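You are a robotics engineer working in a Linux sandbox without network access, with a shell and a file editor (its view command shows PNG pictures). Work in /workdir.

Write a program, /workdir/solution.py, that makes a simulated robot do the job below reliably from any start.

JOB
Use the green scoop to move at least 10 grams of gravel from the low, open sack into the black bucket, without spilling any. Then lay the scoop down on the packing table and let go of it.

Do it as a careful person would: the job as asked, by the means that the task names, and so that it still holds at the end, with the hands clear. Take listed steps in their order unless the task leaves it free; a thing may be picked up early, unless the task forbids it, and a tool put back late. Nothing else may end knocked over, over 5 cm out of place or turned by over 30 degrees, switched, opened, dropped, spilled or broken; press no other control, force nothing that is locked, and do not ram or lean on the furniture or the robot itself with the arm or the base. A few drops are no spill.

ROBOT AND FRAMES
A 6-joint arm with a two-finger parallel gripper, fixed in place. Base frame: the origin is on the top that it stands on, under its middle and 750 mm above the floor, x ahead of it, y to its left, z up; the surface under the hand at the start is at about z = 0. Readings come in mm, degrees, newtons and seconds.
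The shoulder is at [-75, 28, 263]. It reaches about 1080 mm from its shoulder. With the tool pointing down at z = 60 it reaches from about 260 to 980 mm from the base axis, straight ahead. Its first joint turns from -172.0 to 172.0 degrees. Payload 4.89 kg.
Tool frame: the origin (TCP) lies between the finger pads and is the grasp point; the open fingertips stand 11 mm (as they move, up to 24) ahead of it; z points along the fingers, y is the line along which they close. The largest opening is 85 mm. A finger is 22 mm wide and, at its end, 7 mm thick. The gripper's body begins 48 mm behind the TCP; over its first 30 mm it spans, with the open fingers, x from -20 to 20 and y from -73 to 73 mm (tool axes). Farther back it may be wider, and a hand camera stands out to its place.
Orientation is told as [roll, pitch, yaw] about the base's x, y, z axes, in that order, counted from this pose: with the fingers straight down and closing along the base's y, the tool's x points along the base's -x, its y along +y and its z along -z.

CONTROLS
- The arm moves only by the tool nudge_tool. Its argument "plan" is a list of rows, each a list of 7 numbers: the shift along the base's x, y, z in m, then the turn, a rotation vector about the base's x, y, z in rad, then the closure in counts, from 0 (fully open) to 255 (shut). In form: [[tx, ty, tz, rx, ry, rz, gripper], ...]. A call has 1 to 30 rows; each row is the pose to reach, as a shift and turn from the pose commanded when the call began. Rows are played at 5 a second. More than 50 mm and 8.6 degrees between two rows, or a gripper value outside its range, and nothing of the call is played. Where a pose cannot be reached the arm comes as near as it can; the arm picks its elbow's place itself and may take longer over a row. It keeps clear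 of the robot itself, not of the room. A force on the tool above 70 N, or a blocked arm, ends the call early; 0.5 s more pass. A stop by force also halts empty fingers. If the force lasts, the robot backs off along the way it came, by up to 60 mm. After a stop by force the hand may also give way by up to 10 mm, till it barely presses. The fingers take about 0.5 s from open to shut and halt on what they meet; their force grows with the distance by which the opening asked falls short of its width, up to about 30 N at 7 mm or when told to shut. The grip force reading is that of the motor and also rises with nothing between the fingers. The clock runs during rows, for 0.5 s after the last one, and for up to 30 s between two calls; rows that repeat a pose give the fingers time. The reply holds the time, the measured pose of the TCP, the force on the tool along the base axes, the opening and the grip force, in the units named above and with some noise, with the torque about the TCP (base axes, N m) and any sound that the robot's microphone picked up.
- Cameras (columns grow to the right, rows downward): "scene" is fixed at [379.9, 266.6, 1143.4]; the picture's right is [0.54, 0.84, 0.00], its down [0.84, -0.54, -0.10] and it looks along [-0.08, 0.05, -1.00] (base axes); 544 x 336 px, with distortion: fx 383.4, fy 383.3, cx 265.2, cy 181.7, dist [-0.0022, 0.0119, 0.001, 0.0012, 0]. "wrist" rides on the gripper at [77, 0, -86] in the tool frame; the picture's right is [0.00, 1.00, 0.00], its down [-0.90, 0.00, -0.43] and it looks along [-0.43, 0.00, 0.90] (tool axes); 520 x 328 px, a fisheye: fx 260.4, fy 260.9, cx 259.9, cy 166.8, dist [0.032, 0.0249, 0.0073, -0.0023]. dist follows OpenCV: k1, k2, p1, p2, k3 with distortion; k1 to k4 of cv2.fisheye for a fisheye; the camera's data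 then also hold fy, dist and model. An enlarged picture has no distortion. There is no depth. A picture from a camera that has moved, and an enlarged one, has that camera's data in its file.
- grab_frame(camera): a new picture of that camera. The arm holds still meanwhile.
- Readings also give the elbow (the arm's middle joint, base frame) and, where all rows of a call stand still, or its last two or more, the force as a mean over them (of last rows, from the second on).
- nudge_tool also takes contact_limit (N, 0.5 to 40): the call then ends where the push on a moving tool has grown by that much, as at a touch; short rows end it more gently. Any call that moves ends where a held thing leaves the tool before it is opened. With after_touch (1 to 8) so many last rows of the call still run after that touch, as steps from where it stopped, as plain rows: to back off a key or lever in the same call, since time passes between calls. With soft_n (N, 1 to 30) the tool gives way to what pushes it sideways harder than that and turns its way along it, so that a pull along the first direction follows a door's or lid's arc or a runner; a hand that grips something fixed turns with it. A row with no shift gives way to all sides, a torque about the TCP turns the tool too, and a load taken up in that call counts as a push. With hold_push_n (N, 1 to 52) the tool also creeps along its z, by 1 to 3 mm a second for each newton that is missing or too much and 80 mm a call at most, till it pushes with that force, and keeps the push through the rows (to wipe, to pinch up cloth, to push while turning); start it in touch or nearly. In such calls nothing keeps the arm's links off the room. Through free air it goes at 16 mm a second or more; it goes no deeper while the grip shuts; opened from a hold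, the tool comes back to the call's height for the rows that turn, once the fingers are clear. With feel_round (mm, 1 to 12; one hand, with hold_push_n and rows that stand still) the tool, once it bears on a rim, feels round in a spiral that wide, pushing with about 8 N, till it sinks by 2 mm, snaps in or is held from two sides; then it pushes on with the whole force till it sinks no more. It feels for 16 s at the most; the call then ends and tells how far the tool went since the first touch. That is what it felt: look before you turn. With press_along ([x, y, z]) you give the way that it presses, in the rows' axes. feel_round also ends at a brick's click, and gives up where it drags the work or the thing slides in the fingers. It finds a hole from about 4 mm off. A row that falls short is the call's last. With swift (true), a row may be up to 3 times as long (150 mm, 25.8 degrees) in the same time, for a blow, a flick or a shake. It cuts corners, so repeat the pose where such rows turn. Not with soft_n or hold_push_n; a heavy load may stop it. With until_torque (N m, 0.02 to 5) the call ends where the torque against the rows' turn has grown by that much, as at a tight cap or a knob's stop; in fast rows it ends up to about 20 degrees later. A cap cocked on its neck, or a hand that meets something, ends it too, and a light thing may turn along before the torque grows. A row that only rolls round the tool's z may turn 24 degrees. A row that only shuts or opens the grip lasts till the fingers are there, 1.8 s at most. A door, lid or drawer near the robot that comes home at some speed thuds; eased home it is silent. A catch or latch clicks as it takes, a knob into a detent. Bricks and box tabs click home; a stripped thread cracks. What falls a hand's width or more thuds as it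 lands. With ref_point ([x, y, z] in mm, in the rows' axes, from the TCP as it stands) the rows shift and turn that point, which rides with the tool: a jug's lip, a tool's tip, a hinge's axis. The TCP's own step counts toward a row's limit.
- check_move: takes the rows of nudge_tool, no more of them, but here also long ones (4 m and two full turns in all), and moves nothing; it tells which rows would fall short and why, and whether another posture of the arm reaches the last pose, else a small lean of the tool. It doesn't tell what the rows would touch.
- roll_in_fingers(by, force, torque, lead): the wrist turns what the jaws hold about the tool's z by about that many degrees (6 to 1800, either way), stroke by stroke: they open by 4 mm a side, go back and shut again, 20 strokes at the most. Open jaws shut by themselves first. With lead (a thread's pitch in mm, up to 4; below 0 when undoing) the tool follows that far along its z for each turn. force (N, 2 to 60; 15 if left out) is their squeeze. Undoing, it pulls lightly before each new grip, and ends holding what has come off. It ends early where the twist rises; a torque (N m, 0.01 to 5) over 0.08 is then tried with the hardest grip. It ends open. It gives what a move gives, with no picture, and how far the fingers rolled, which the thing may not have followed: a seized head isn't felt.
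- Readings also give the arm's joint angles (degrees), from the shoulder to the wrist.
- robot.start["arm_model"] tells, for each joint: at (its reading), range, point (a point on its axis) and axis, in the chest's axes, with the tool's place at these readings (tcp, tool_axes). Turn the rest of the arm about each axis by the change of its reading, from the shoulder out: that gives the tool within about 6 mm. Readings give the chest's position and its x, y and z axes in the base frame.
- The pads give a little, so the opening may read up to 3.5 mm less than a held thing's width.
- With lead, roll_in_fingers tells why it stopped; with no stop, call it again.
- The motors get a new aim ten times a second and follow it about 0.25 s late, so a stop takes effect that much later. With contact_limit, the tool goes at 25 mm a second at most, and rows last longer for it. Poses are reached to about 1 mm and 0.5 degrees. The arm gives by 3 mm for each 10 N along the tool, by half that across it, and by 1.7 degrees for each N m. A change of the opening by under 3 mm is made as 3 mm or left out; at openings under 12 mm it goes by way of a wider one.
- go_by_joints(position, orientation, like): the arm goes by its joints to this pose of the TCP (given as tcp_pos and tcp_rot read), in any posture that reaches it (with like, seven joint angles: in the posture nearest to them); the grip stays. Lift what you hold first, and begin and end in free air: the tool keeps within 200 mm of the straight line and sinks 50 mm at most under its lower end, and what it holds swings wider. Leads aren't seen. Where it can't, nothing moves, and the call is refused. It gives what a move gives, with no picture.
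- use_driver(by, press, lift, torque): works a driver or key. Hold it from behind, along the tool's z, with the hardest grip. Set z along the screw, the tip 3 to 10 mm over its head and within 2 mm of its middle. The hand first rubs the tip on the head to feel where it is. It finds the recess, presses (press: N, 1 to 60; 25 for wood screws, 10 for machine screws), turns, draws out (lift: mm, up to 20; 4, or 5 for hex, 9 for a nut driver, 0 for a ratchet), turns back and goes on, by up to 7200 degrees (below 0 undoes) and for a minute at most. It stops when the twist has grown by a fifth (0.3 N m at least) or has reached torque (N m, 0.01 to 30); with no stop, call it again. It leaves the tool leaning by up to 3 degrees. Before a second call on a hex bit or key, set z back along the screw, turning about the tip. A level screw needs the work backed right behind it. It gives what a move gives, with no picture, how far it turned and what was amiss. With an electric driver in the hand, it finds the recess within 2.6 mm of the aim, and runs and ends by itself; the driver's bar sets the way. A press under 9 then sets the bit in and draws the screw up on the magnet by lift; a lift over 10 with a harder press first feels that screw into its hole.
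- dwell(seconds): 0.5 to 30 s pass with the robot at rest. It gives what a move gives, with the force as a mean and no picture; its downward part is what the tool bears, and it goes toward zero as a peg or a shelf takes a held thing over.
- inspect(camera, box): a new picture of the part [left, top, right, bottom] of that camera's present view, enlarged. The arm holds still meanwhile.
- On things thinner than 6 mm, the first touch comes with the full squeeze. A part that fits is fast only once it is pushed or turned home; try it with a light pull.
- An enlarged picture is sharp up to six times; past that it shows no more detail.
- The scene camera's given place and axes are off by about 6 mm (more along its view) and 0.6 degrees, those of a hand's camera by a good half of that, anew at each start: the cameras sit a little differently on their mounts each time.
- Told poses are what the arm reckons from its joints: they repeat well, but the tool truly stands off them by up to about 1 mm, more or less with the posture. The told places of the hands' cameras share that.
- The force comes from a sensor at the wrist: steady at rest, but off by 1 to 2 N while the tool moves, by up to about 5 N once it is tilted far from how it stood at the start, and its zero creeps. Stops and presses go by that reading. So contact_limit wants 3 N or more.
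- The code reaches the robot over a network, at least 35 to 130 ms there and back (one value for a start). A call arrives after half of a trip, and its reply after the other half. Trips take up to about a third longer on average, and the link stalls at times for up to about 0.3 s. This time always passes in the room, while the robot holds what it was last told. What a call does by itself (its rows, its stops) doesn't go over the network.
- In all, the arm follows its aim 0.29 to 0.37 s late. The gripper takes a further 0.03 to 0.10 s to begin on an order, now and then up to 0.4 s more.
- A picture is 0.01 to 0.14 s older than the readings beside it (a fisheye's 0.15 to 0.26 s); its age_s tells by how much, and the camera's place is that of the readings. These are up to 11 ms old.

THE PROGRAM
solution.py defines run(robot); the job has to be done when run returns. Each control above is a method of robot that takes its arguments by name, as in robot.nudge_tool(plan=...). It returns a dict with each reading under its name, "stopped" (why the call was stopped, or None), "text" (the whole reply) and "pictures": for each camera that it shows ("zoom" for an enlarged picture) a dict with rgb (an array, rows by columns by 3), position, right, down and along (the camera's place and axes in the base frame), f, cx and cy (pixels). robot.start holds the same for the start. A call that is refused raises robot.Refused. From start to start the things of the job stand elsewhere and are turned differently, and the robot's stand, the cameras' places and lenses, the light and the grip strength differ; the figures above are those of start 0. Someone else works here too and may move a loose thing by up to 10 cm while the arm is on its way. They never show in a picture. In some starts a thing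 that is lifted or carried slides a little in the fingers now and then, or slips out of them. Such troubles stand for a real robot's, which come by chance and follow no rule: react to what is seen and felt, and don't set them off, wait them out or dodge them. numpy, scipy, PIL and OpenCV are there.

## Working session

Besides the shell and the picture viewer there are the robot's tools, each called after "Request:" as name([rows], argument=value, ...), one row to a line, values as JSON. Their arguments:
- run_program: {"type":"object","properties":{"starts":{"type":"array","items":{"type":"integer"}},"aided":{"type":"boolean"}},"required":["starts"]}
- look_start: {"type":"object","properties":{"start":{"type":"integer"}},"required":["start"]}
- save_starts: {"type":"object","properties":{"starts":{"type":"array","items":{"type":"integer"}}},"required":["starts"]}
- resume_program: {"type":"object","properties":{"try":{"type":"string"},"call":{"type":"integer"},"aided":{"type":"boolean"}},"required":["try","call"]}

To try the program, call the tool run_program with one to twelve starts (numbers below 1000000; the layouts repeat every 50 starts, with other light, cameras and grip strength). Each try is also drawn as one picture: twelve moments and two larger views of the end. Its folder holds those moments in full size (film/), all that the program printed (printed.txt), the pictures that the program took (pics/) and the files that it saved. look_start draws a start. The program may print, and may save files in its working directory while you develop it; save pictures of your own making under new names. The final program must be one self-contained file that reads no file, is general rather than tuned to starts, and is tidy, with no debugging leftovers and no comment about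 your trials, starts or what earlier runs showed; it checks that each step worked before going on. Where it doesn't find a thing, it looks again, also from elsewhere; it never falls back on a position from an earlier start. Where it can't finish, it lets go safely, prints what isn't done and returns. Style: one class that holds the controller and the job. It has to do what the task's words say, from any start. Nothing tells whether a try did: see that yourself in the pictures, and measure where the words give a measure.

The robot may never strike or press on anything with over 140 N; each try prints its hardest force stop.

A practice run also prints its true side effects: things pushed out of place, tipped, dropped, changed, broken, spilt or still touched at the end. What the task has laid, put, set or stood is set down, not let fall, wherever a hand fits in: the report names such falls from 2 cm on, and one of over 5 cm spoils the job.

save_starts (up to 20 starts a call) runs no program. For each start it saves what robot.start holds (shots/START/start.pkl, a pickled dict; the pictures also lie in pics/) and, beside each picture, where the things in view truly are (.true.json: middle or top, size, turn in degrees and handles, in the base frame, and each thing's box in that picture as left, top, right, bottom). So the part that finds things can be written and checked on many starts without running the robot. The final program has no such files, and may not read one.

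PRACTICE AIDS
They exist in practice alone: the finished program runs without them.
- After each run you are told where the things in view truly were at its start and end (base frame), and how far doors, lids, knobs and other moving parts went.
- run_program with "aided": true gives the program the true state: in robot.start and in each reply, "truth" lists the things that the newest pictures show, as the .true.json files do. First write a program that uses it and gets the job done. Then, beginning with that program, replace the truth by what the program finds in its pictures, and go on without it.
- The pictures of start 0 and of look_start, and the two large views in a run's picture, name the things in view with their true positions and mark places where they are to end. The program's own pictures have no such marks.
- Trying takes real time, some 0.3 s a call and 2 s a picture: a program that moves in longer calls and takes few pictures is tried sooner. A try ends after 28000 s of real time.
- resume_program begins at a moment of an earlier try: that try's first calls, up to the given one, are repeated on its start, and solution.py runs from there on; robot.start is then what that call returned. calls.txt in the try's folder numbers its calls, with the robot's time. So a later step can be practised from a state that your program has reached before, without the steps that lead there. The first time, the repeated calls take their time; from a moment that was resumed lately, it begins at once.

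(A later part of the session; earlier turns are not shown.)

Request:
run_program(starts=[1004,1015,1016,1018,1019,1020,1022,1023,1024,1025,1026,1027], aided=false)

```text
start 1004: the program ran to its end; ended at 97 s after 80 calls; force stops 0; side effects: none; picture: runs/029_start1004/film.png
truly, at the start (base frame, mm): plastic scoop middle [27.0, 443.0, 21.0], turned 68.0 degrees; open gravel sack middle [566.0, 413.0, 68.0], turned -90.0 degrees; bucket middle [267.0, 291.0, 105.0], turned 171.0 degrees; packing table top top [294.0, -68.0, 0.0], turned -90.0 degrees; bucket handle middle [284.0, 395.0, 184.0], turned to 93.0 degrees (shut 93.0, open -93.0); right near flap middle [320.0, 736.0, 200.0], turned to 0.1 degrees (shut 90.0, open 0.0); right lower flap middle [366.0, 737.0, 197.0], turned to 0.0 degrees (shut 90.0, open 0.0); twisted tape scrap middle [165.0, 718.0, 3.0], turned -112.0 degrees; box near wall middle [319.0, 808.0, 200.0], turned to -0.0 degrees (shut 0.0, open 90.0); tape roll middle [337.0, 644.0, 46.0], turned to -0.0 degrees (shut 0.0, open 360.0); tape dispenser middle [319.0, 641.0, 27.0], turned -79.0 degrees
truly, at the end (base frame, mm): plastic scoop middle [124.0, 449.0, 21.0], turned 3.0 degrees; open gravel sack middle [566.0, 413.0, 68.0], turned -90.0 degrees; bucket middle [267.0, 291.0, 105.0], turned 171.0 degrees; packing table top top [294.0, -68.0, 0.0], turned -90.0 degrees; bucket handle middle [284.0, 395.0, 184.0], turned to 93.0 degrees (shut 93.0, open -93.0); right near flap middle [320.0, 736.0, 200.0], turned to 0.1 degrees (shut 90.0, open 0.0); right lower flap middle [366.0, 737.0, 197.0], turned to 0.0 degrees (shut 90.0, open 0.0); tape roll middle [337.0, 644.0, 46.0], turned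 to -0.0 degrees (shut 0.0, open 360.0); box near wall middle [319.0, 808.0, 200.0], turned to -0.0 degrees (shut 0.0, open 90.0); tape dispenser middle [319.0, 641.0, 27.0], turned -79.0 degrees; twisted tape scrap middle [165.0, 718.0, 3.0], turned -112.0 degrees; right upper flap middle [482.0, 738.0, 200.0], turned to 0.4 degrees (shut 90.0, open 0.0); left near flap middle [319.0, 880.0, 200.0], turned to 0.1 degrees (shut 90.0, open 0.0); flat cardboard box middle [423.0, 805.0, 192.0], turned -91.0 degrees; flat cardboard box middle [420.0, 808.0, 186.0], turned -89.0 degrees; flat cardboard box middle [415.0, 804.0, 167.0], turned -90.0 degrees
truly, parts that move: bucket handle turns from 93 (shut) to -93 (open) degrees: 93 at the start, 93 to 93 on the way, 93 at the end; right near flap turns from 90 (shut) to 0 (open) degrees: 0.1 at the start, 0.1 to 0.1 on the way, 0.1 at the end; right lower flap turns from 90 (shut) to 0 (open) degrees: 0 at the start, 0 to 0 on the way, 0 at the end; box near wall turns from 0 (shut) to 90 (open) degrees: -0 at the start, -0 to -0 on the way, -0 at the end; tape roll turns from 0 (shut) to 360 (open) degrees: -0 at the start, -0 to -0 on the way, -0 at the end; right upper flap turns from 90 (shut) to 0 (open) degrees: 0.4 at the start, 0.4 to 0.4 on the way, 0.4 at the end; right far flap turns from 90 (shut) to 0 (open) degrees: 0 at the start, 0 to 0 on the way, 0 at the end; left near flap turns from 90 (shut) to 0 (open) degrees: 0.1 at the start, 0.1 to 0.1 on the way, 0.1 at the end
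Trouble: a pose is out of reach.
Trouble: a pose is out of reach.
Trouble: a pose is out of reach.
Trouble: a pose is out of reach.
Trouble: a pose is out of reach.
Trouble: a pose is out of reach.
Trouble: a pose is out of reach.
Trouble: a pose is out of reach.
Not done: less than 10 g of gravel was seen in the bucket.
loads [] digs 0 delivered 0.0

start 1015: the program ran to its end; ended at 139 s after 85 calls; force stops 0; side effects: none; picture: runs/029_start1015/film.png
truly, at the start (base frame, mm): plastic scoop middle [60.0, 425.0, 21.0], turned 53.0 degrees; open gravel sack middle [566.0, 464.0, 68.0], turned -90.0 degrees; bucket middle [300.0, 310.0, 105.0], turned -90.0 degrees; packing table top top [294.0, -17.0, 0.0], turned -90.0 degrees; polythene bag middle [410.0, 86.0, 35.0]; small glass tank middle [640.0, 113.0, 83.0], turned -90.0 degrees; polythene bag middle [404.0, 86.0, 32.0]; sewn gravel sack middle [586.0, -169.0, 195.0], turned -97.0 degrees; polythene bag middle [406.0, 90.0, 28.0]; polythene bag pack middle [407.0, 90.0, 20.0], turned -91.0 degrees; polythene bag pack middle [387.0, 103.0, 7.0], turned -91.0 degrees; small glass tank middle [628.0, 228.0, 83.0], turned -90.0 degrees; bucket handle middle [194.0, 310.0, 184.0], turned to 93.0 degrees (shut 93.0, open -93.0)
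truly, at the end (base frame, mm): plastic scoop middle [76.0, 441.0, 21.0], turned 1.0 degrees; open gravel sack middle [566.0, 464.0, 68.0], turned -90.0 degrees; bucket middle [300.0, 310.0, 105.0], turned -90.0 degrees; packing table top top [294.0, -17.0, 0.0], turned -90.0 degrees; bucket handle middle [194.0, 310.0, 184.0], turned to 93.0 degrees (shut 93.0, open -93.0); right near flap middle [320.0, 786.0, 200.0], turned to 0.1 degrees (shut 90.0, open 0.0); right lower flap middle [366.0, 787.0, 197.0], turned to 0.0 degrees (shut 90.0, open 0.0); tape roll middle [337.0, 694.0, 46.0], turned to -0.0 degrees (shut 0.0, open 360.0); twisted tape scrap middle [165.0, 768.0, 3.0], turned -112.0 degrees; tape dispenser middle [319.0, 691.0, 27.0], turned -79.0 degrees; box near wall middle [319.0, 858.0, 200.0], turned to -0.0 degrees (shut 0.0, open 90.0)
truly, parts that move: bucket handle turns from 93 (shut) to -93 (open) degrees: 93 at the start, 93 to 93 on the way, 93 at the end; right upper flap turns from 90 (shut) to 0 (open) degrees: 0.4 at the start, 0.4 to 0.4 on the way, 0.4 at the end; right lower flap turns from 90 (shut) to 0 (open) degrees: 0 at the start, 0 to 0 on the way, 0 at the end; right near flap turns from 90 (shut) to 0 (open) degrees: 0.1 at the start, 0.1 to 0.1 on the way, 0.1 at the end; tape roll turns from 0 (shut) to 360 (open) degrees: -0 at the start, -0 to -0 on the way, -0 at the end; right far flap turns from 90 (shut) to 0 (open) degrees: 0 at the start, 0 to 0 on the way, 0 at the end; box near wall turns from 0 (shut) to 90 (open) degrees: -0 at the start, -0 to -0 on the way, -0 at the end; on/off key slides from 0 (shut) to 2 (open) mm: -0 at the start, -0 to -0 on the way, -0 at the end
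loads ['52.3'] digs 1 delivered 91.5

start 1016: the program ran to its end; ended at 170 s after 99 calls; force stops 0; side effects: none; picture: runs/029_start1016/film.png
truly, at the start (base frame, mm): plastic scoop middle [42.0, 372.0, 21.0], turned 93.0 degrees; open gravel sack middle [566.0, 463.0, 68.0], turned -90.0 degrees; bucket middle [300.0, 310.0, 105.0], turned -90.0 degrees; packing table top top [294.0, -18.0, 0.0], turned -90.0 degrees; bucket handle middle [194.0, 310.0, 184.0], turned to 93.0 degrees (shut 93.0, open -93.0); sack collar middle [659.0, 464.0, 166.0], its own corners [[567.0, 616.0, 131.0], [566.0, 314.0, 131.0], [694.0, 382.0, 226.0], [692.0, 563.0, 211.0]], 18% lying open; right lower flap middle [366.0, 787.0, 197.0], turned to 0.0 degrees (shut 90.0, open 0.0); right near flap middle [320.0, 786.0, 200.0], turned to 0.1 degrees (shut 90.0, open 0.0)
truly, at the end (base frame, mm): plastic scoop middle [75.0, 406.0, 21.0], turned 1.0 degrees; open gravel sack middle [566.0, 463.0, 68.0], turned -90.0 degrees; bucket middle [300.0, 310.0, 105.0], turned -90.0 degrees; packing table top top [294.0, -18.0, 0.0], turned -90.0 degrees; bucket handle middle [194.0, 310.0, 184.0], turned to 93.0 degrees (shut 93.0, open -93.0); right near flap middle [320.0, 786.0, 200.0], turned to 0.1 degrees (shut 90.0, open 0.0); tape roll middle [337.0, 694.0, 46.0], turned to -0.0 degrees (shut 0.0, open 360.0); right lower flap middle [366.0, 787.0, 197.0], turned to 0.0 degrees (shut 90.0, open 0.0); tape dispenser middle [319.0, 691.0, 27.0], turned -79.0 degrees
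truly, parts that move: bucket handle turns from 93 (shut) to -93 (open) degrees: 93 at the start, 93 to 93 on the way, 93 at the end; right lower flap turns from 90 (shut) to 0 (open) degrees: 0 at the start, 0 to 0 on the way, 0 at the end; right near flap turns from 90 (shut) to 0 (open) degrees: 0.1 at the start, 0.1 to 0.1 on the way, 0.1 at the end; right upper flap turns from 90 (shut) to 0 (open) degrees: 0.4 at the start, 0.4 to 0.4 on the way, 0.4 at the end; tape roll turns from 0 (shut) to 360 (open) degrees: -0 at the start, -0 to -0 on the way, -0 at the end; right far flap turns from 90 (shut) to 0 (open) degrees: 0 at the start, 0 to 0 on the way, 0 at the end; on/off key slides from 0 (shut) to 2 (open) mm: -0 at the start, -0 to -0 on the way, -0 at the end; box upper wall turns from 0 (shut) to 90 (open) degrees: 0 at the start, 0 to 0 on the way, 0 at the end
loads ['30.8'] digs 2 delivered 84.0

start 1018: the program ran to its end; ended at 66 s after 60 calls; force stops 0; side effects: none; picture: runs/029_start1018/film.png
truly, at the start (base frame, mm): plastic scoop middle [120.0, 375.0, 21.0], turned 82.0 degrees; open gravel sack middle [566.0, 464.0, 68.0], turned -90.0 degrees; bucket middle [300.0, 310.0, 105.0], turned -90.0 degrees; packing table top top [294.0, -17.0, 0.0], turned -90.0 degrees; small glass tank middle [640.0, 113.0, 83.0], turned -90.0 degrees; sewn gravel sack middle [586.0, -169.0, 195.0], turned -97.0 degrees; small glass tank middle [628.0, 228.0, 83.0], turned -90.0 degrees; polythene bag middle [410.0, 86.0, 35.0]; polythene bag middle [404.0, 86.0, 32.0]; polythene bag middle [406.0, 90.0, 28.0]; polythene bag pack middle [407.0, 90.0, 20.0], turned -91.0 degrees; polythene bag pack middle [387.0,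 103.0, 7.0], turned -91.0 degrees
truly, at the end (base frame, mm): plastic scoop middle [2.0, 489.0, 22.0], turned -3.0 degrees; open gravel sack middle [566.0, 464.0, 68.0], turned -90.0 degrees; bucket middle [300.0, 310.0, 105.0], turned -90.0 degrees; packing table top top [294.0, -17.0, 0.0], turned -90.0 degrees; bucket handle middle [194.0, 310.0, 184.0], turned to 93.0 degrees (shut 93.0, open -93.0)
truly, parts that move: bucket handle turns from 93 (shut) to -93 (open) degrees: 93 at the start, 93 to 93 on the way, 93 at the end; right upper flap turns from 90 (shut) to 0 (open) degrees: 0.4 at the start, 0.4 to 0.4 on the way, 0.4 at the end; right lower flap turns from 90 (shut) to 0 (open) degrees: 0 at the start, 0 to 0 on the way, 0 at the end; right near flap turns from 90 (shut) to 0 (open) degrees: 0.1 at the start, 0.1 to 0.1 on the way, 0.1 at the end; right far flap turns from 90 (shut) to 0 (open) degrees: 0 at the start, 0 to 0 on the way, 0 at the end; tape roll turns from 0 (shut) to 360 (open) degrees: -0 at the start, -0 to -0 on the way, -0 at the end; on/off key slides from 0 (shut) to 2 (open) mm: -0 at the start, -0 to -0 on the way, -0 at the end
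Trouble: a pose is out of reach.
Trouble: a pose is out of reach.
Trouble: a pose is out of reach.
Trouble: a pose is out of reach.
Trouble: a pose is out of reach.
Trouble: a pose is out of reach.
Trouble: a pose is out of reach.
Trouble: a pose is out of reach.
LOST lay_down stopped in row 18: the held thing left the tool; the commanded pose is now the measured one 66.3 [-0.5, 412.6, 317.0] [-0.1, 53.4, 163.8] [1.1, -0.8, -0.1] [0.02, 0.14, 0.03] 0.0 35.4
HEARD lay_down 66.3 ['heard: thud']
Trouble: the scoop has left the fingers.
Not done: less than 10 g of gravel was seen in the bucket.
Not done: the scoop was not seen lying on the table.
loads [] digs 0 delivered 0.0

start 1019: the program ran to its end; ended at 128 s after 83 calls; force stops 0; side effects: none; picture: runs/029_start1019/film.png
truly, at the start (base frame, mm): plastic scoop middle [87.0, 360.0, 21.0], turned 111.0 degrees; open gravel sack middle [566.0, 463.0, 68.0], turned -90.0 degrees; bucket middle [300.0, 310.0, 105.0], turned -90.0 degrees; packing table top top [294.0, -18.0, 0.0], turned -90.0 degrees; bucket handle middle [194.0, 310.0, 184.0], turned to 93.0 degrees (shut 93.0, open -93.0); right near flap middle [320.0, 786.0, 200.0], turned to 0.1 degrees (shut 90.0, open 0.0); right lower flap middle [366.0, 787.0, 197.0], turned to 0.0 degrees (shut 90.0, open 0.0); tape roll middle [337.0, 694.0, 46.0], turned to -0.0 degrees (shut 0.0, open 360.0); right upper flap middle [482.0, 788.0, 200.0], turned to 0.4 degrees (shut 90.0, open 0.0)
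truly, at the end (base frame, mm): plastic scoop middle [82.0, 401.0, 21.0], turned 2.0 degrees; open gravel sack middle [566.0, 463.0, 68.0], turned -90.0 degrees; bucket middle [300.0, 310.0, 105.0], turned -90.0 degrees; packing table top top [294.0, -18.0, 0.0], turned -90.0 degrees; bucket handle middle [194.0, 310.0, 184.0], turned to 93.0 degrees (shut 93.0, open -93.0); right near flap middle [320.0, 786.0, 200.0], turned to 0.1 degrees (shut 90.0, open 0.0); tape roll middle [337.0, 694.0, 46.0], turned to -0.0 degrees (shut 0.0, open 360.0); tape dispenser middle [319.0, 691.0, 27.0], turned -79.0 degrees; right lower flap middle [366.0, 787.0, 197.0], turned to 0.0 degrees (shut 90.0, open 0.0)
truly, parts that move: bucket handle turns from 93 (shut) to -93 (open) degrees: 93 at the start, 93 to 93 on the way, 93 at the end; right near flap turns from 90 (shut) to 0 (open) degrees: 0.1 at the start, 0.1 to 0.1 on the way, 0.1 at the end; right lower flap turns from 90 (shut) to 0 (open) degrees: 0 at the start, 0 to 0 on the way, 0 at the end; tape roll turns from 0 (shut) to 360 (open) degrees: -0 at the start, -0 to -0 on the way, -0 at the end; right upper flap turns from 90 (shut) to 0 (open) degrees: 0.4 at the start, 0.4 to 0.4 on the way, 0.4 at the end; right far flap turns from 90 (shut) to 0 (open) degrees: 0 at the start, 0 to 0 on the way, 0 at the end; on/off key slides from 0 (shut) to 2 (open) mm: -0 at the start, -0 to -0 on the way, -0 at the end; tare key slides from 0 (shut) to 2 (open) mm: -0 at the start, -0 to -0 on the way, -0 at the end
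loads ['34.0'] digs 1 delivered 87.0

start 1020: the program ran to its end; ended at 129 s after 85 calls; force stops 0; side effects: none; picture: runs/029_start1020/film.png
truly, at the start (base frame, mm): plastic scoop middle [31.0, 414.0, 21.0], turned 13.0 degrees; open gravel sack middle [566.0, 413.0, 68.0], turned -90.0 degrees; bucket middle [300.0, 260.0, 105.0], turned -90.0 degrees; packing table top top [294.0, -68.0, 0.0], turned -90.0 degrees; bucket handle middle [194.0, 260.0, 184.0], turned to 93.0 degrees (shut 93.0, open -93.0); right near flap middle [320.0, 736.0, 200.0], turned to 0.1 degrees (shut 90.0, open 0.0); right lower flap middle [366.0, 737.0, 197.0], turned to 0.0 degrees (shut 90.0, open 0.0); right upper flap middle [482.0, 738.0, 200.0], turned to 0.4 degrees (shut 90.0, open 0.0); sack collar middle [659.0, 414.0, 166.0], its own corners [[567.0, 566.0, 131.0], [566.0, 264.0, 131.0], [694.0, 332.0, 226.0], [692.0, 513.0, 211.0]], 18% lying open; right far flap middle [528.0, 738.0, 197.0], turned to 0.0 degrees (shut 90.0, open 0.0); tape roll middle [337.0, 644.0, 46.0], turned to -0.0 degrees (shut 0.0, open 360.0); box near wall middle [319.0, 808.0, 200.0], turned to -0.0 degrees (shut 0.0, open 90.0); flat cardboard box middle [423.0, 805.0, 192.0], turned -91.0 degrees; flat cardboard box middle [420.0, 808.0, 186.0], turned -89.0 degrees; tape dispenser middle [319.0, 641.0, 27.0], turned -79.0 degrees; flat cardboard box middle [418.0, 808.0, 179.0], turned -90.0 degrees
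truly, at the end (base frame, mm): plastic scoop middle [78.0, 406.0, 21.0], turned 0.0 degrees; open gravel sack middle [566.0, 413.0, 68.0], turned -90.0 degrees; bucket middle [300.0, 260.0, 105.0], turned -90.0 degrees; packing table top top [294.0, -68.0, 0.0], turned -90.0 degrees; bucket handle middle [194.0, 260.0, 184.0], turned to 93.0 degrees (shut 93.0, open -93.0); right near flap middle [320.0, 736.0, 200.0], turned to 0.1 degrees (shut 90.0, open 0.0); right lower flap middle [366.0, 737.0, 197.0], turned to 0.0 degrees (shut 90.0, open 0.0); twisted tape scrap middle [165.0, 718.0, 3.0], turned -112.0 degrees; tape roll middle [337.0, 644.0, 46.0], turned to -0.0 degrees (shut 0.0, open 360.0); tape dispenser middle [319.0, 641.0, 27.0], turned -79.0 degrees; box near wall middle [319.0, 808.0, 200.0], turned to -0.0 degrees (shut 0.0, open 90.0)
truly, parts that move: bucket handle turns from 93 (shut) to -93 (open) degrees: 93 at the start, 93 to 93 on the way, 93 at the end; right near flap turns from 90 (shut) to 0 (open) degrees: 0.1 at the start, 0.1 to 0.1 on the way, 0.1 at the end; right lower flap turns from 90 (shut) to 0 (open) degrees: 0 at the start, 0 to 0 on the way, 0 at the end; right upper flap turns from 90 (shut) to 0 (open) degrees: 0.4 at the start, 0.4 to 0.4 on the way, 0.4 at the end; right far flap turns from 90 (shut) to 0 (open) degrees: 0 at the start, 0 to 0 on the way, 0 at the end; tape roll turns from 0 (shut) to 360 (open) degrees: -0 at the start, -0 to -0 on the way, -0 at the end; box near wall turns from 0 (shut) to 90 (open) degrees: -0 at the start, -0 to -0 on the way, -0 at the end; on/off key slides from 0 (shut) to 2 (open) mm: -0 at the start, -0 to -0 on the way, -0 at the end
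loads ['41.3'] digs 1 delivered 81.0

start 1022: the program ran to its end; ended at 155 s after 98 calls; force stops 0; side effects: none; picture: runs/029_start1022/film.png
truly, at the start (base frame, mm): plastic scoop middle [169.0, 596.0, 21.0], turned 100.0 degrees; open gravel sack middle [566.0, 463.0, 68.0], turned -90.0 degrees; bucket middle [300.0, 310.0, 105.0], turned -90.0 degrees; packing table top top [294.0, -18.0, 0.0], turned -90.0 degrees; bucket handle middle [194.0, 310.0, 184.0], turned to 93.0 degrees (shut 93.0, open -93.0); right near flap middle [320.0, 786.0, 200.0], turned to 0.1 degrees (shut 90.0, open 0.0); right lower flap middle [366.0, 787.0, 197.0], turned to 0.0 degrees (shut 90.0, open 0.0); tape roll middle [337.0, 694.0, 46.0], turned to -0.0 degrees (shut 0.0, open 360.0)
truly, at the end (base frame, mm): plastic scoop middle [172.0, 539.0, 21.0], turned 1.0 degrees; open gravel sack middle [566.0, 463.0, 68.0], turned -90.0 degrees; bucket middle [300.0, 310.0, 105.0], turned -90.0 degrees; packing table top top [294.0, -18.0, 0.0], turned -90.0 degrees; right near flap middle [320.0, 786.0, 200.0], turned to 0.1 degrees (shut 90.0, open 0.0); right lower flap middle [366.0, 787.0, 197.0], turned to 0.0 degrees (shut 90.0, open 0.0); box near wall middle [319.0, 858.0, 200.0], turned to -0.0 degrees (shut 0.0, open 90.0); bucket handle middle [194.0, 310.0, 184.0], turned to 93.0 degrees (shut 93.0, open -93.0); tape roll middle [337.0, 694.0, 46.0], turned to -0.0 degrees (shut 0.0, open 360.0); tape dispenser middle [319.0, 691.0, 27.0], turned -79.0 degrees; twisted tape scrap middle [165.0, 768.0, 3.0], turned -112.0 degrees; right upper flap middle [482.0, 788.0, 200.0], turned to 0.4 degrees (shut 90.0, open 0.0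); flat cardboard box middle [423.0, 855.0, 192.0], turned -91.0 degrees; flat cardboard box middle [420.0, 858.0, 186.0], turned -89.0 degrees; flat cardboard box middle [418.0, 858.0, 179.0], turned -90.0 degrees; flat cardboard box middle [415.0, 854.0, 167.0], turned -90.0 degrees
truly, parts that move: bucket handle turns from 93 (shut) to -93 (open) degrees: 93 at the start, 93 to 93 on the way, 93 at the end; right near flap turns from 90 (shut) to 0 (open) degrees: 0.1 at the start, 0.1 to 0.1 on the way, 0.1 at the end; right lower flap turns from 90 (shut) to 0 (open) degrees: 0 at the start, 0 to 0 on the way, 0 at the end; tape roll turns from 0 (shut) to 360 (open) degrees: -0 at the start, -0 to -0 on the way, -0 at the end; right upper flap turns from 90 (shut) to 0 (open) degrees: 0.4 at the start, 0.4 to 0.4 on the way, 0.4 at the end; right far flap turns from 90 (shut) to 0 (open) degrees: 0 at the start, 0 to 0 on the way, 0 at the end; box near wall turns from 0 (shut) to 90 (open) degrees: -0 at the start, -0 to -0 on the way, -0 at the end; left near flap turns from 90 (shut) to 0 (open) degrees: 0.1 at the start, 0.1 to 0.1 on the way, 0.1 at the end
loads ['54.2'] digs 2 delivered 90.0

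start 1023: the program ran to its end; ended at 131 s after 84 calls; force stops 0; side effects: none; picture: runs/029_start1023/film.png
truly, at the start (base frame, mm): plastic scoop middle [177.0, 565.0, 21.0], turned 175.0 degrees; open gravel sack middle [566.0, 513.0, 68.0], turned -90.0 degrees; bucket middle [261.0, 373.0, 105.0], turned 0.0 degrees; packing table top top [294.0, 32.0, 0.0], turned -90.0 degrees; bucket handle middle [261.0, 267.0, 184.0], turned to 93.0 degrees (shut 93.0, open -93.0); right near flap middle [320.0, 836.0, 200.0], turned to 0.1 degrees (shut 90.0, open 0.0); right lower flap middle [366.0, 837.0, 197.0], turned to 0.0 degrees (shut 90.0, open 0.0)
truly, at the end (base frame, mm): plastic scoop middle [182.0, 584.0, 21.0], turned 1.0 degrees; open gravel sack middle [566.0, 513.0, 68.0], turned -90.0 degrees; bucket middle [261.0, 373.0, 105.0], turned 0.0 degrees; packing table top top [294.0, 32.0, 0.0], turned -90.0 degrees; right near flap middle [320.0, 836.0, 200.0], turned to 0.1 degrees (shut 90.0, open 0.0); right lower flap middle [366.0, 837.0, 197.0], turned to 0.0 degrees (shut 90.0, open 0.0); box near wall middle [319.0, 908.0, 200.0], turned to -0.0 degrees (shut 0.0, open 90.0); tape roll middle [337.0, 744.0, 46.0], turned to -0.0 degrees (shut 0.0, open 360.0); tape dispenser middle [319.0, 741.0, 27.0], turned -79.0 degrees; twisted tape scrap middle [165.0, 818.0, 3.0], turned -112.0 degrees; right upper flap middle [482.0, 838.0, 200.0], turned to 0.4 degrees (shut 90.0, open 0.0); flat cardboard box middle [423.0, 905.0, 192.0], turned -91.0 degrees; flat cardboard box middle [420.0, 908.0, 186.0], turned -89.0 degrees; flat cardboard box middle [418.0, 908.0, 179.0], turned -90.0 degrees; flat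 cardboard box middle [415.0, 904.0, 167.0], turned -90.0 degrees; flat cardboard box middle [417.0, 907.0, 173.0], turned -89.0 degrees
truly, parts that move: bucket handle turns from 93 (shut) to -93 (open) degrees: 93 at the start, 93 to 93 on the way, 93 at the end; right near flap turns from 90 (shut) to 0 (open) degrees: 0.1 at the start, 0.1 to 0.1 on the way, 0.1 at the end; right lower flap turns from 90 (shut) to 0 (open) degrees: 0 at the start, 0 to 0 on the way, 0 at the end; right upper flap turns from 90 (shut) to 0 (open) degrees: 0.4 at the start, 0.4 to 0.4 on the way, 0.4 at the end; right far flap turns from 90 (shut) to 0 (open) degrees: 0 at the start, 0 to 0 on the way, 0 at the end; box near wall turns from 0 (shut) to 90 (open) degrees: -0 at the start, -0 to -0 on the way, -0 at the end; tape roll turns from 0 (shut) to 360 (open) degrees: -0 at the start, -0 to -0 on the way, -0 at the end; left near flap turns from 90 (shut) to 0 (open) degrees: 0.1 at the start, 0.1 to 0.1 on the way, 0.1 at the end
loads ['48.1'] digs 1 delivered 91.5

start 1024: the program ran to its end; ended at 32 s after 24 calls; force stops 0; side effects: none; picture: runs/029_start1024/film.png
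truly, at the start (base frame, mm): plastic scoop middle [70.0, 532.0, 21.0], turned 43.0 degrees; open gravel sack middle [566.0, 413.0, 68.0], turned -90.0 degrees; bucket middle [300.0, 260.0, 105.0], turned -90.0 degrees; packing table top top [294.0, -68.0, 0.0], turned -90.0 degrees; right near flap middle [320.0, 736.0, 200.0], turned to 0.1 degrees (shut 90.0, open 0.0); right lower flap middle [366.0, 737.0, 197.0], turned to 0.0 degrees (shut 90.0, open 0.0); bucket handle middle [194.0, 260.0, 184.0], turned to 93.0 degrees (shut 93.0, open -93.0); tape strip middle [278.0, 633.0, 52.0], turned -79.0 degrees; box near wall middle [319.0, 808.0, 200.0], turned to -0.0 degrees (shut 0.0, open 90.0); right upper flap middle [482.0, 738.0, 200.0], turned to 0.4 degrees (shut 90.0, open 0.0); tape roll middle [337.0, 644.0, 46.0], turned to -0.0 degrees (shut 0.0, open 360.0); top flat box middle [365.0, 808.0, 197.0], turned -89.0 degrees; tape dispenser middle [319.0, 641.0, 27.0], turned -79.0 degrees; flat cardboard box middle [423.0, 805.0, 192.0], turned -91.0 degrees; flat cardboard box middle [420.0, 808.0, 186.0], turned -89.0 degrees; flat cardboard box middle [418.0, 808.0, 179.0], turned -90.0 degrees
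truly, at the end (base frame, mm): plastic scoop middle [70.0, 532.0, 21.0], turned 43.0 degrees; open gravel sack middle [566.0, 413.0, 68.0], turned -90.0 degrees; bucket middle [300.0, 260.0, 105.0], turned -90.0 degrees; packing table top top [294.0, -68.0, 0.0], turned -90.0 degrees; right near flap middle [320.0, 736.0, 200.0], turned to 0.1 degrees (shut 90.0, open 0.0); right lower flap middle [366.0, 737.0, 197.0], turned to 0.0 degrees (shut 90.0, open 0.0); box near wall middle [319.0, 808.0, 200.0], turned to -0.0 degrees (shut 0.0, open 90.0); twisted tape scrap middle [165.0, 718.0, 3.0], turned -112.0 degrees; bucket handle middle [194.0, 260.0, 184.0], turned to 93.0 degrees (shut 93.0, open -93.0); tape roll middle [337.0, 644.0, 46.0], turned to -0.0 degrees (shut 0.0, open 360.0); tape dispenser middle [319.0, 641.0, 27.0], turned -79.0 degrees; left near flap middle [319.0, 880.0, 200.0], turned to 0.1 degrees (shut 90.0, open 0.0); flat cardboard box middle [423.0, 805.0, 192.0], turned -91.0 degrees; flat cardboard box middle [420.0, 808.0, 186.0], turned -89.0 degrees; left lower flap middle [365.0, 880.0, 197.0], turned to 0.0 degrees (shut 90.0, open 0.0); flat cardboard box middle [418.0, 808.0, 179.0], turned -90.0 degrees
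truly, parts that move: right near flap turns from 90 (shut) to 0 (open) degrees: 0.1 at the start, 0.1 to 0.1 on the way, 0.1 at the end; right lower flap turns from 90 (shut) to 0 (open) degrees: 0 at the start, 0 to 0 on the way, 0 at the end; bucket handle turns from 93 (shut) to -93 (open) degrees: 93 at the start, 93 to 93 on the way, 93 at the end; box near wall turns from 0 (shut) to 90 (open) degrees: -0 at the start, -0 to -0 on the way, -0 at the end; right upper flap turns from 90 (shut) to 0 (open) degrees: 0.4 at the start, 0.4 to 0.4 on the way, 0.4 at the end; tape roll turns from 0 (shut) to 360 (open) degrees: -0 at the start, -0 to -0 on the way, -0 at the end; right far flap turns from 90 (shut) to 0 (open) degrees: 0 at the start, 0 to 0 on the way, 0 at the end; left near flap turns from 90 (shut) to 0 (open) degrees: 0.1 at the start, 0.1 to 0.1 on the way, 0.1 at the end
Trouble: the scoop is out of reach.
Trouble: the scoop is out of reach.
Trouble: the scoop is out of reach.
Trouble: the scoop is out of reach.
Trouble: the scoop is out of reach.
Trouble: the scoop is out of reach.
Trouble: the scoop is out of reach.
Trouble: the scoop is out of reach.
Not done: less than 10 g of gravel was seen in the bucket.
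Not done: the scoop was not seen lying on the table.
loads [] digs 0 delivered 0.0

start 1025: the program ran to its end; ended at 161 s after 101 calls; force stops 0; side effects: none; picture: runs/029_start1025/film.png
truly, at the start (base frame, mm): plastic scoop middle [41.0, 581.0, 21.0], turned 9.0 degrees; open gravel sack middle [566.0, 513.0, 68.0], turned -90.0 degrees; bucket middle [300.0, 360.0, 105.0], turned -90.0 degrees; packing table top top [294.0, 32.0, 0.0], turned -90.0 degrees; bucket handle middle [194.0, 360.0, 184.0], turned to 93.0 degrees (shut 93.0, open -93.0)
truly, at the end (base frame, mm): plastic scoop middle [76.0, 545.0, 21.0], turned 1.0 degrees; open gravel sack middle [566.0, 513.0, 68.0], turned -90.0 degrees; bucket middle [300.0, 360.0, 105.0], turned -90.0 degrees; packing table top top [294.0, 32.0, 0.0], turned -90.0 degrees; bucket handle middle [194.0, 360.0, 184.0], turned to 93.0 degrees (shut 93.0, open -93.0); right near flap middle [320.0, 836.0, 200.0], turned to 0.1 degrees (shut 90.0, open 0.0); right lower flap middle [366.0, 837.0, 197.0], turned to 0.0 degrees (shut 90.0, open 0.0); twisted tape scrap middle [165.0, 818.0, 3.0], turned -112.0 degrees; box near wall middle [319.0, 908.0, 200.0], turned to -0.0 degrees (shut 0.0, open 90.0); tape roll middle [337.0, 744.0, 46.0], turned to -0.0 degrees (shut 0.0, open 360.0); tape dispenser middle [319.0, 741.0, 27.0], turned -79.0 degrees; top flat box middle [365.0, 908.0, 197.0], turned -89.0 degrees
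truly, parts that move: bucket handle turns from 93 (shut) to -93 (open) degrees: 93 at the start, 93 to 93 on the way, 93 at the end; right lower flap turns from 90 (shut) to 0 (open) degrees: 0 at the start, 0 to 0 on the way, 0 at the end; right near flap turns from 90 (shut) to 0 (open) degrees: 0.1 at the start, 0.1 to 0.1 on the way, 0.1 at the end; right upper flap turns from 90 (shut) to 0 (open) degrees: 0.4 at the start, 0.4 to 0.4 on the way, 0.4 at the end; right far flap turns from 90 (shut) to 0 (open) degrees: 0 at the start, 0 to 0 on the way, 0 at the end; box near wall turns from 0 (shut) to 90 (open) degrees: -0 at the start, -0 to -0 on the way, -0 at the end; tape roll turns from 0 (shut) to 360 (open) degrees: -0 at the start, -0 to -0 on the way, -0 at the end; on/off key slides from 0 (shut) to 2 (open) mm: -0 at the start, -0 to -0 on the way, -0 at the end
loads ['32.2'] digs 1 delivered 87.0

start 1026: the program ran to its end; ended at 130 s after 84 calls; force stops 0; side effects: none; picture: runs/029_start1026/film.png
truly, at the start (base frame, mm): plastic scoop middle [59.0, 393.0, 21.0], turned 83.0 degrees; open gravel sack middle [566.0, 513.0, 68.0], turned -90.0 degrees; bucket middle [244.0, 383.0, 105.0], turned -179.0 degrees; packing table top top [294.0, 32.0, 0.0], turned -90.0 degrees; bucket handle middle [243.0, 489.0, 184.0], turned to 93.0 degrees (shut 93.0, open -93.0); polythene bag middle [410.0, 136.0, 35.0]; polythene bag middle [404.0, 136.0, 32.0]; polythene bag middle [406.0, 140.0, 28.0]; polythene bag pack middle [407.0, 140.0, 20.0], turned -91.0 degrees
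truly, at the end (base frame, mm): plastic scoop middle [76.0, 529.0, 21.0], turned 3.0 degrees; open gravel sack middle [566.0, 513.0, 68.0], turned -90.0 degrees; bucket middle [244.0, 383.0, 105.0], turned -179.0 degrees; packing table top top [294.0, 32.0, 0.0], turned -90.0 degrees; bucket handle middle [243.0, 489.0, 184.0], turned to 93.0 degrees (shut 93.0, open -93.0); right near flap middle [320.0, 836.0, 200.0], turned to 0.1 degrees (shut 90.0, open 0.0); right lower flap middle [366.0, 837.0, 197.0], turned to 0.0 degrees (shut 90.0, open 0.0); twisted tape scrap middle [165.0, 818.0, 3.0], turned -112.0 degrees; tape roll middle [337.0, 744.0, 46.0], turned to -0.0 degrees (shut 0.0, open 360.0); tape dispenser middle [319.0, 741.0, 27.0], turned -79.0 degrees; box near wall middle [319.0, 908.0, 200.0], turned to -0.0 degrees (shut 0.0, open 90.0); top flat box middle [365.0, 908.0, 197.0], turned -89.0 degrees
truly, parts that move: bucket handle turns from 93 (shut) to -93 (open) degrees: 93 at the start, 93 to 93 on the way, 93 at the end; right upper flap turns from 90 (shut) to 0 (open) degrees: 0.4 at the start, 0.4 to 0.4 on the way, 0.4 at the end; right lower flap turns from 90 (shut) to 0 (open) degrees: 0 at the start, 0 to 0 on the way, 0 at the end; right near flap turns from 90 (shut) to 0 (open) degrees: 0.1 at the start, 0.1 to 0.1 on the way, 0.1 at the end; right far flap turns from 90 (shut) to 0 (open) degrees: 0 at the start, 0 to 0 on the way, 0 at the end; on/off key slides from 0 (shut) to 2 (open) mm: -0 at the start, -0 to -0 on the way, -0 at the end; tare key slides from 0 (shut) to 2 (open) mm: -0 at the start, -0 to -0 on the way, -0 at the end; tape roll turns from 0 (shut) to 360 (open) degrees: -0 at the start, -0 to -0 on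 the way, -0 at the end
loads ['31.4'] digs 1 delivered 85.5

start 1027: the program ran to its end; ended at 141 s after 85 calls; force stops 0; side effects: none; picture: runs/029_start1027/film.png
truly, at the start (base frame, mm): plastic scoop middle [39.0, 454.0, 21.0], turned 60.0 degrees; open gravel sack middle [566.0, 513.0, 68.0], turned -90.0 degrees; bucket middle [274.0, 383.0, 105.0], turned -177.0 degrees; packing table top top [294.0, 32.0, 0.0], turned -90.0 degrees; bucket handle middle [268.0, 489.0, 184.0], turned to 93.0 degrees (shut 93.0, open -93.0); right near flap middle [320.0, 836.0, 200.0], turned to 0.1 degrees (shut 90.0, open 0.0); right lower flap middle [366.0, 837.0, 197.0], turned to 0.0 degrees (shut 90.0, open 0.0)
truly, at the end (base frame, mm): plastic scoop middle [76.0, 521.0, 21.0], turned 3.0 degrees; open gravel sack middle [566.0, 513.0, 68.0], turned -90.0 degrees; bucket middle [274.0, 383.0, 105.0], turned -177.0 degrees; packing table top top [294.0, 32.0, 0.0], turned -90.0 degrees; bucket handle middle [268.0, 489.0, 184.0], turned to 93.0 degrees (shut 93.0, open -93.0); right near flap middle [320.0, 836.0, 200.0], turned to 0.1 degrees (shut 90.0, open 0.0); right lower flap middle [366.0, 837.0, 197.0], turned to 0.0 degrees (shut 90.0, open 0.0); twisted tape scrap middle [165.0, 818.0, 3.0], turned -112.0 degrees; tape roll middle [337.0, 744.0, 46.0], turned to -0.0 degrees (shut 0.0, open 360.0); tape dispenser middle [319.0, 741.0, 27.0], turned -79.0 degrees; box near wall middle [319.0, 908.0, 200.0], turned to -0.0 degrees (shut 0.0, open 90.0)
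truly, parts that move: bucket handle turns from 93 (shut) to -93 (open) degrees: 93 at the start, 93 to 93 on the way, 93 at the end; right near flap turns from 90 (shut) to 0 (open) degrees: 0.1 at the start, 0.1 to 0.1 on the way, 0.1 at the end; right lower flap turns from 90 (shut) to 0 (open) degrees: 0 at the start, 0 to 0 on the way, 0 at the end; right upper flap turns from 90 (shut) to 0 (open) degrees: 0.4 at the start, 0.4 to 0.4 on the way, 0.4 at the end; right far flap turns from 90 (shut) to 0 (open) degrees: 0 at the start, 0 to 0 on the way, 0 at the end; tape roll turns from 0 (shut) to 360 (open) degrees: -0 at the start, -0 to -0 on the way, -0 at the end; box near wall turns from 0 (shut) to 90 (open) degrees: -0 at the start, -0 to -0 on the way, -0 at the end; on/off key slides from 0 (shut) to 2 (open) mm: -0 at the start, -0 to -0 on the way, -0 at the end
loads ['18.3'] digs 1 delivered 73.5
```

```bash
cd /workdir; for s in 1004 1018 1024; do echo "=== $s"; grep -v '^  play' runs/029_start$s/trace.txt | cut -c1-420 | head -48; done
```

```text
=== 1004
bucket 1 True 0.62 [276.1 294.1 208. ]
bucket 2 True 0.51 [270.1 288.1 208. ]
DONE survey 9.3 () None load 0.0 delivered 0.0 lean 0.0 scoop None {'centre': array([582.1, 410.7, 117.5]), 'back': np.float64(1.1523160655663467), 'half': array([ 98.2, 150. ])}
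scoop 5 [ 31.5 443.1  68.5] None
bucket 6 False 0.26 [270.1 288.1 208. ]
bucket 7 True 0.63 [270.1 288.1 208. ]
scoop 7 [ 27.4 442.4  68.2] None
scoop 8 [ 28.4 439.4  68.2] None
scoop 9 [106.2 401.7  72. ] None
scoop 10 [108.9 401.7  72.7] None
scoop 11 [108.3 403.   72.9] None
scoop 12 [110.1 402.9  71.1] None
track 14 take_scoop [-59.    0.   37.9] 63.9 q 0.88 lip [106.6 543.5 222.1] pitch 53.9 c [ 97.3 485.7 335.3] None
DONE take_scoop 55.7 () None load 0.0 delivered 0.0 lean 63.9 scoop [110.1 402.9  71.1] 
check would fall short: row 17 (row 17: the arm would meet the robot's body; short by 81.0 mm and 0.0 degrees; another posture of the arm reaches the last pose)
check would fall short: row 17 (row 17: the arm would meet the robot's body; short by 81.0 mm and 0.0 degrees; another posture of the arm reaches the last pose)
Traceback (most recent call last):
  File "solution.py", line 1264, in g
    try: r=f(s,*a,**k)
           ~^^^^^^^^^^
  File "solution.py", line 983, in fill_scoop
    self.go(self.view_pose(self.sack["centre"], CARRY_HEIGHT + 20, [heading, 0, 0], (side * 30, -3)), FAST)
    ~~~~~~~^^^^^^^^^^^^^^^^^^^^^^^^^^^^^^^^^^^^^^^^^^^^^^^^^^^^^^^^^^^^^^^^^^^^^^^^^^^^^^^^^^^^^^^^^^^^^^^^
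  File "solution.py", line 663, in go
    raise RuntimeError("a pose is out of reach")
RuntimeError: a pose is out of reach

check would fall short: row 17 (row 17: the arm would meet the robot's body; short by 81.0 mm and 0.0 degrees; another posture of the arm reaches the last pose)
check would fall short: row 17 (row 17: the arm would meet the robot's body; short by 81.0 mm and 0.0 degrees; another posture of the arm reaches the last pose)
Traceback (most recent call last):
  File "solution.py", line 1264, in g
    try: r=f(s,*a,**k)
           ~^^^^^^^^^^
  File "solution.py", line 983, in fill_scoop
    self.go(self.view_pose(self.sack["centre"], CARRY_HEIGHT + 20, [heading, 0, 0], (side * 30, -3)), FAST)
    ~~~~~~~^^^^^^^^^^^^^^^^^^^^^^^^^^^^^^^^^^^^^^^^^^^^^^^^^^^^^^^^^^^^^^^^^^^^^^^^^^^^^^^^^^^^^^^^^^^^^^^^
  File "solution.py", line 663, in go
    raise RuntimeError("a pose is out of reach")
RuntimeError: a pose is out of reach

check would fall short: row 17 (row 17: the arm would meet the robot's body; short by 81.0 mm and 0.0 degrees; another posture of the arm reaches the last pose)
check would fall short: row 17 (row 17: the arm would meet the robot's body; short by 81.0 mm and 0.0 degrees; another posture of the arm reaches the last pose)
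Traceback (most recent call last):
  File "solution.py", line 1264, in g
    try: r=f(s,*a,**k)
           ~^^^^^^^^^^
  File "solution.py", line 983, in fill_scoop
    self.go(self.view_pose(self.sack["centre"], CARRY_HEIGHT + 20, [heading, 0, 0], (side * 30, -3)), FAST)
=== 1018
bucket 1 True 0.64 [296.9 300.  208. ]
bucket 2 True 0.61 [302.9 303.  208. ]
DONE survey 10.8 () None load 0.0 delivered 0.0 lean 0.0 scoop None {'centre': array([579.6, 454.2, 120.5]), 'back': np.float64(1.0976204423014349), 'half': array([ 98.4, 149.9])}
scoop 5 [119.  370.8  82.5] None
bucket 6 True 0.59 [302.9 303.  208. ]
scoop 6 [123.1 368.7  82.2] None
scoop 7 [118.2 380.3  81.8] None
scoop 8 [118.9 380.6  81.7] None
scoop 9 [119.4 381.   81.9] None
track 11 take_scoop [-56.2   0.   35.1] 63.6 q 0.81 lip [115.7 478.  229. ] pitch 63.6 c [110.5 439.8 350.6] None
DONE take_scoop 40.6 () None load 0.0 delivered 0.0 lean 63.6 scoop [119.4 381.   81.9] 
check would fall short: row 17 (row 17: the arm would meet the robot's body; short by 42.0 mm and 0.0 degrees; no clear posture reaches the last pose from here; it does with the tool turned by [3.0, 6.0, 13.0] degrees about the base axes)
check would fall short: row 17 (row 17: the arm would meet the robot's body; short by 42.0 mm and 0.0 degrees; no clear posture reaches the last pose from here; it does with the tool turned by [3.0, 6.0, 13.0] degrees about the base axes)
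Traceback (most recent call last):
  File "solution.py", line 1264, in g
    try: r=f(s,*a,**k)
           ~^^^^^^^^^^
  File "solution.py", line 983, in fill_scoop
    self.go(self.view_pose(self.sack["centre"], CARRY_HEIGHT + 20, [heading, 0, 0], (side * 30, -3)), FAST)
    ~~~~~~~^^^^^^^^^^^^^^^^^^^^^^^^^^^^^^^^^^^^^^^^^^^^^^^^^^^^^^^^^^^^^^^^^^^^^^^^^^^^^^^^^^^^^^^^^^^^^^^^
  File "solution.py", line 663, in go
    raise RuntimeError("a pose is out of reach")
RuntimeError: a pose is out of reach

check would fall short: row 17 (row 17: the arm would meet the robot's body; short by 42.0 mm and 0.0 degrees; no clear posture reaches the last pose from here; it does with the tool turned by [3.0, 6.0, 13.0] degrees about the base axes)
check would fall short: row 17 (row 17: the arm would meet the robot's body; short by 42.0 mm and 0.0 degrees; no clear posture reaches the last pose from here; it does with the tool turned by [3.0, 6.0, 13.0] degrees about the base axes)
Traceback (most recent call last):
  File "solution.py", line 1264, in g
    try: r=f(s,*a,**k)
           ~^^^^^^^^^^
  File "solution.py", line 983, in fill_scoop
    self.go(self.view_pose(self.sack["centre"], CARRY_HEIGHT + 20, [heading, 0, 0], (side * 30, -3)), FAST)
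    ~~~~~~~^^^^^^^^^^^^^^^^^^^^^^^^^^^^^^^^^^^^^^^^^^^^^^^^^^^^^^^^^^^^^^^^^^^^^^^^^^^^^^^^^^^^^^^^^^^^^^^^
  File "solution.py", line 663, in go
    raise RuntimeError("a pose is out of reach")
RuntimeError: a pose is out of reach

check would fall short: row 17 (row 17: the arm would meet the robot's body; short by 42.0 mm and 0.0 degrees; no clear posture reaches the last pose from here; it does with the tool turned by [3.0, 6.0, 13.0] degrees about the base axes)
check would fall short: row 17 (row 17: the arm would meet the robot's body; short by 42.0 mm and 0.0 degrees; no clear posture reaches the last pose from here; it does with the tool turned by [3.0, 6.0, 13.0] degrees about the base axes)
Traceback (most recent call last):
  File "solution.py", line 1264, in g
    try: r=f(s,*a,**k)
           ~^^^^^^^^^^
  File "solution.py", line 983, in fill_scoop
    self.go(self.view_pose(self.sack["centre"], CARRY_HEIGHT + 20, [heading, 0, 0], (side * 30, -3)), FAST)
    ~~~~~~~^^^^^^^^^^^^^^^^^^^^^^^^^^^^^^^^^^^^^^^^^^^^^^^^^^^^^^^^^^^^^^^^^^^^^^^^^^^^^^^^^^^^^^^^^^^^^^^^
  File "solution.py", line 663, in go
    raise RuntimeError("a pose is out of reach")
=== 1024
bucket 1 True 0.44 [315.  251.9 208. ]
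bucket 2 True 0.54 [303.  257.9 208. ]
DONE survey 10.0 () None load 0.0 delivered 0.0 lean 0.0 scoop None {'centre': array([582.3, 408.9, 123.5]), 'back': np.float64(0.9956997409572631), 'half': array([ 99.5, 151.2])}
scoop 5 [ 81.9 524.3  42.3] None
bucket 6 False 0.02 [303.  257.9 208. ]
bucket 7 True 0.72 [303.  257.9 208. ]
scoop 7 [778.5 986.  268.6] None
Traceback (most recent call last):
  File "solution.py", line 1264, in g
    try: r=f(s,*a,**k)
           ~^^^^^^^^^^
  File "solution.py", line 827, in slide_into_open
    raise RuntimeError("the scoop is out of reach")
RuntimeError: the scoop is out of reach

Traceback (most recent call last):
  File "solution.py", line 1264, in g
    try: r=f(s,*a,**k)
           ~^^^^^^^^^^
  File "solution.py", line 919, in take_scoop
    self.slide_into_open()
    ~~~~~~~~~~~~~~~~~~~~^^
  File "solution.py", line 1264, in g
    try: r=f(s,*a,**k)
           ~^^^^^^^^^^
  File "solution.py", line 827, in slide_into_open
    raise RuntimeError("the scoop is out of reach")
RuntimeError: the scoop is out of reach

Traceback (most recent call last):
  File "solution.py", line 1264, in g
    try: r=f(s,*a,**k)
           ~^^^^^^^^^^
  File "solution.py", line 827, in slide_into_open
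    raise RuntimeError("the scoop is out of reach")
RuntimeError: the scoop is out of reach

Traceback (most recent call last):
  File "solution.py", line 1264, in g
    try: r=f(s,*a,**k)
           ~^^^^^^^^^^
  File "solution.py", line 919, in take_scoop
    self.slide_into_open()
    ~~~~~~~~~~~~~~~~~~~~^^
  File "solution.py", line 1264, in g
    try: r=f(s,*a,**k)
           ~^^^^^^^^^^
  File "solution.py", line 827, in slide_into_open
```

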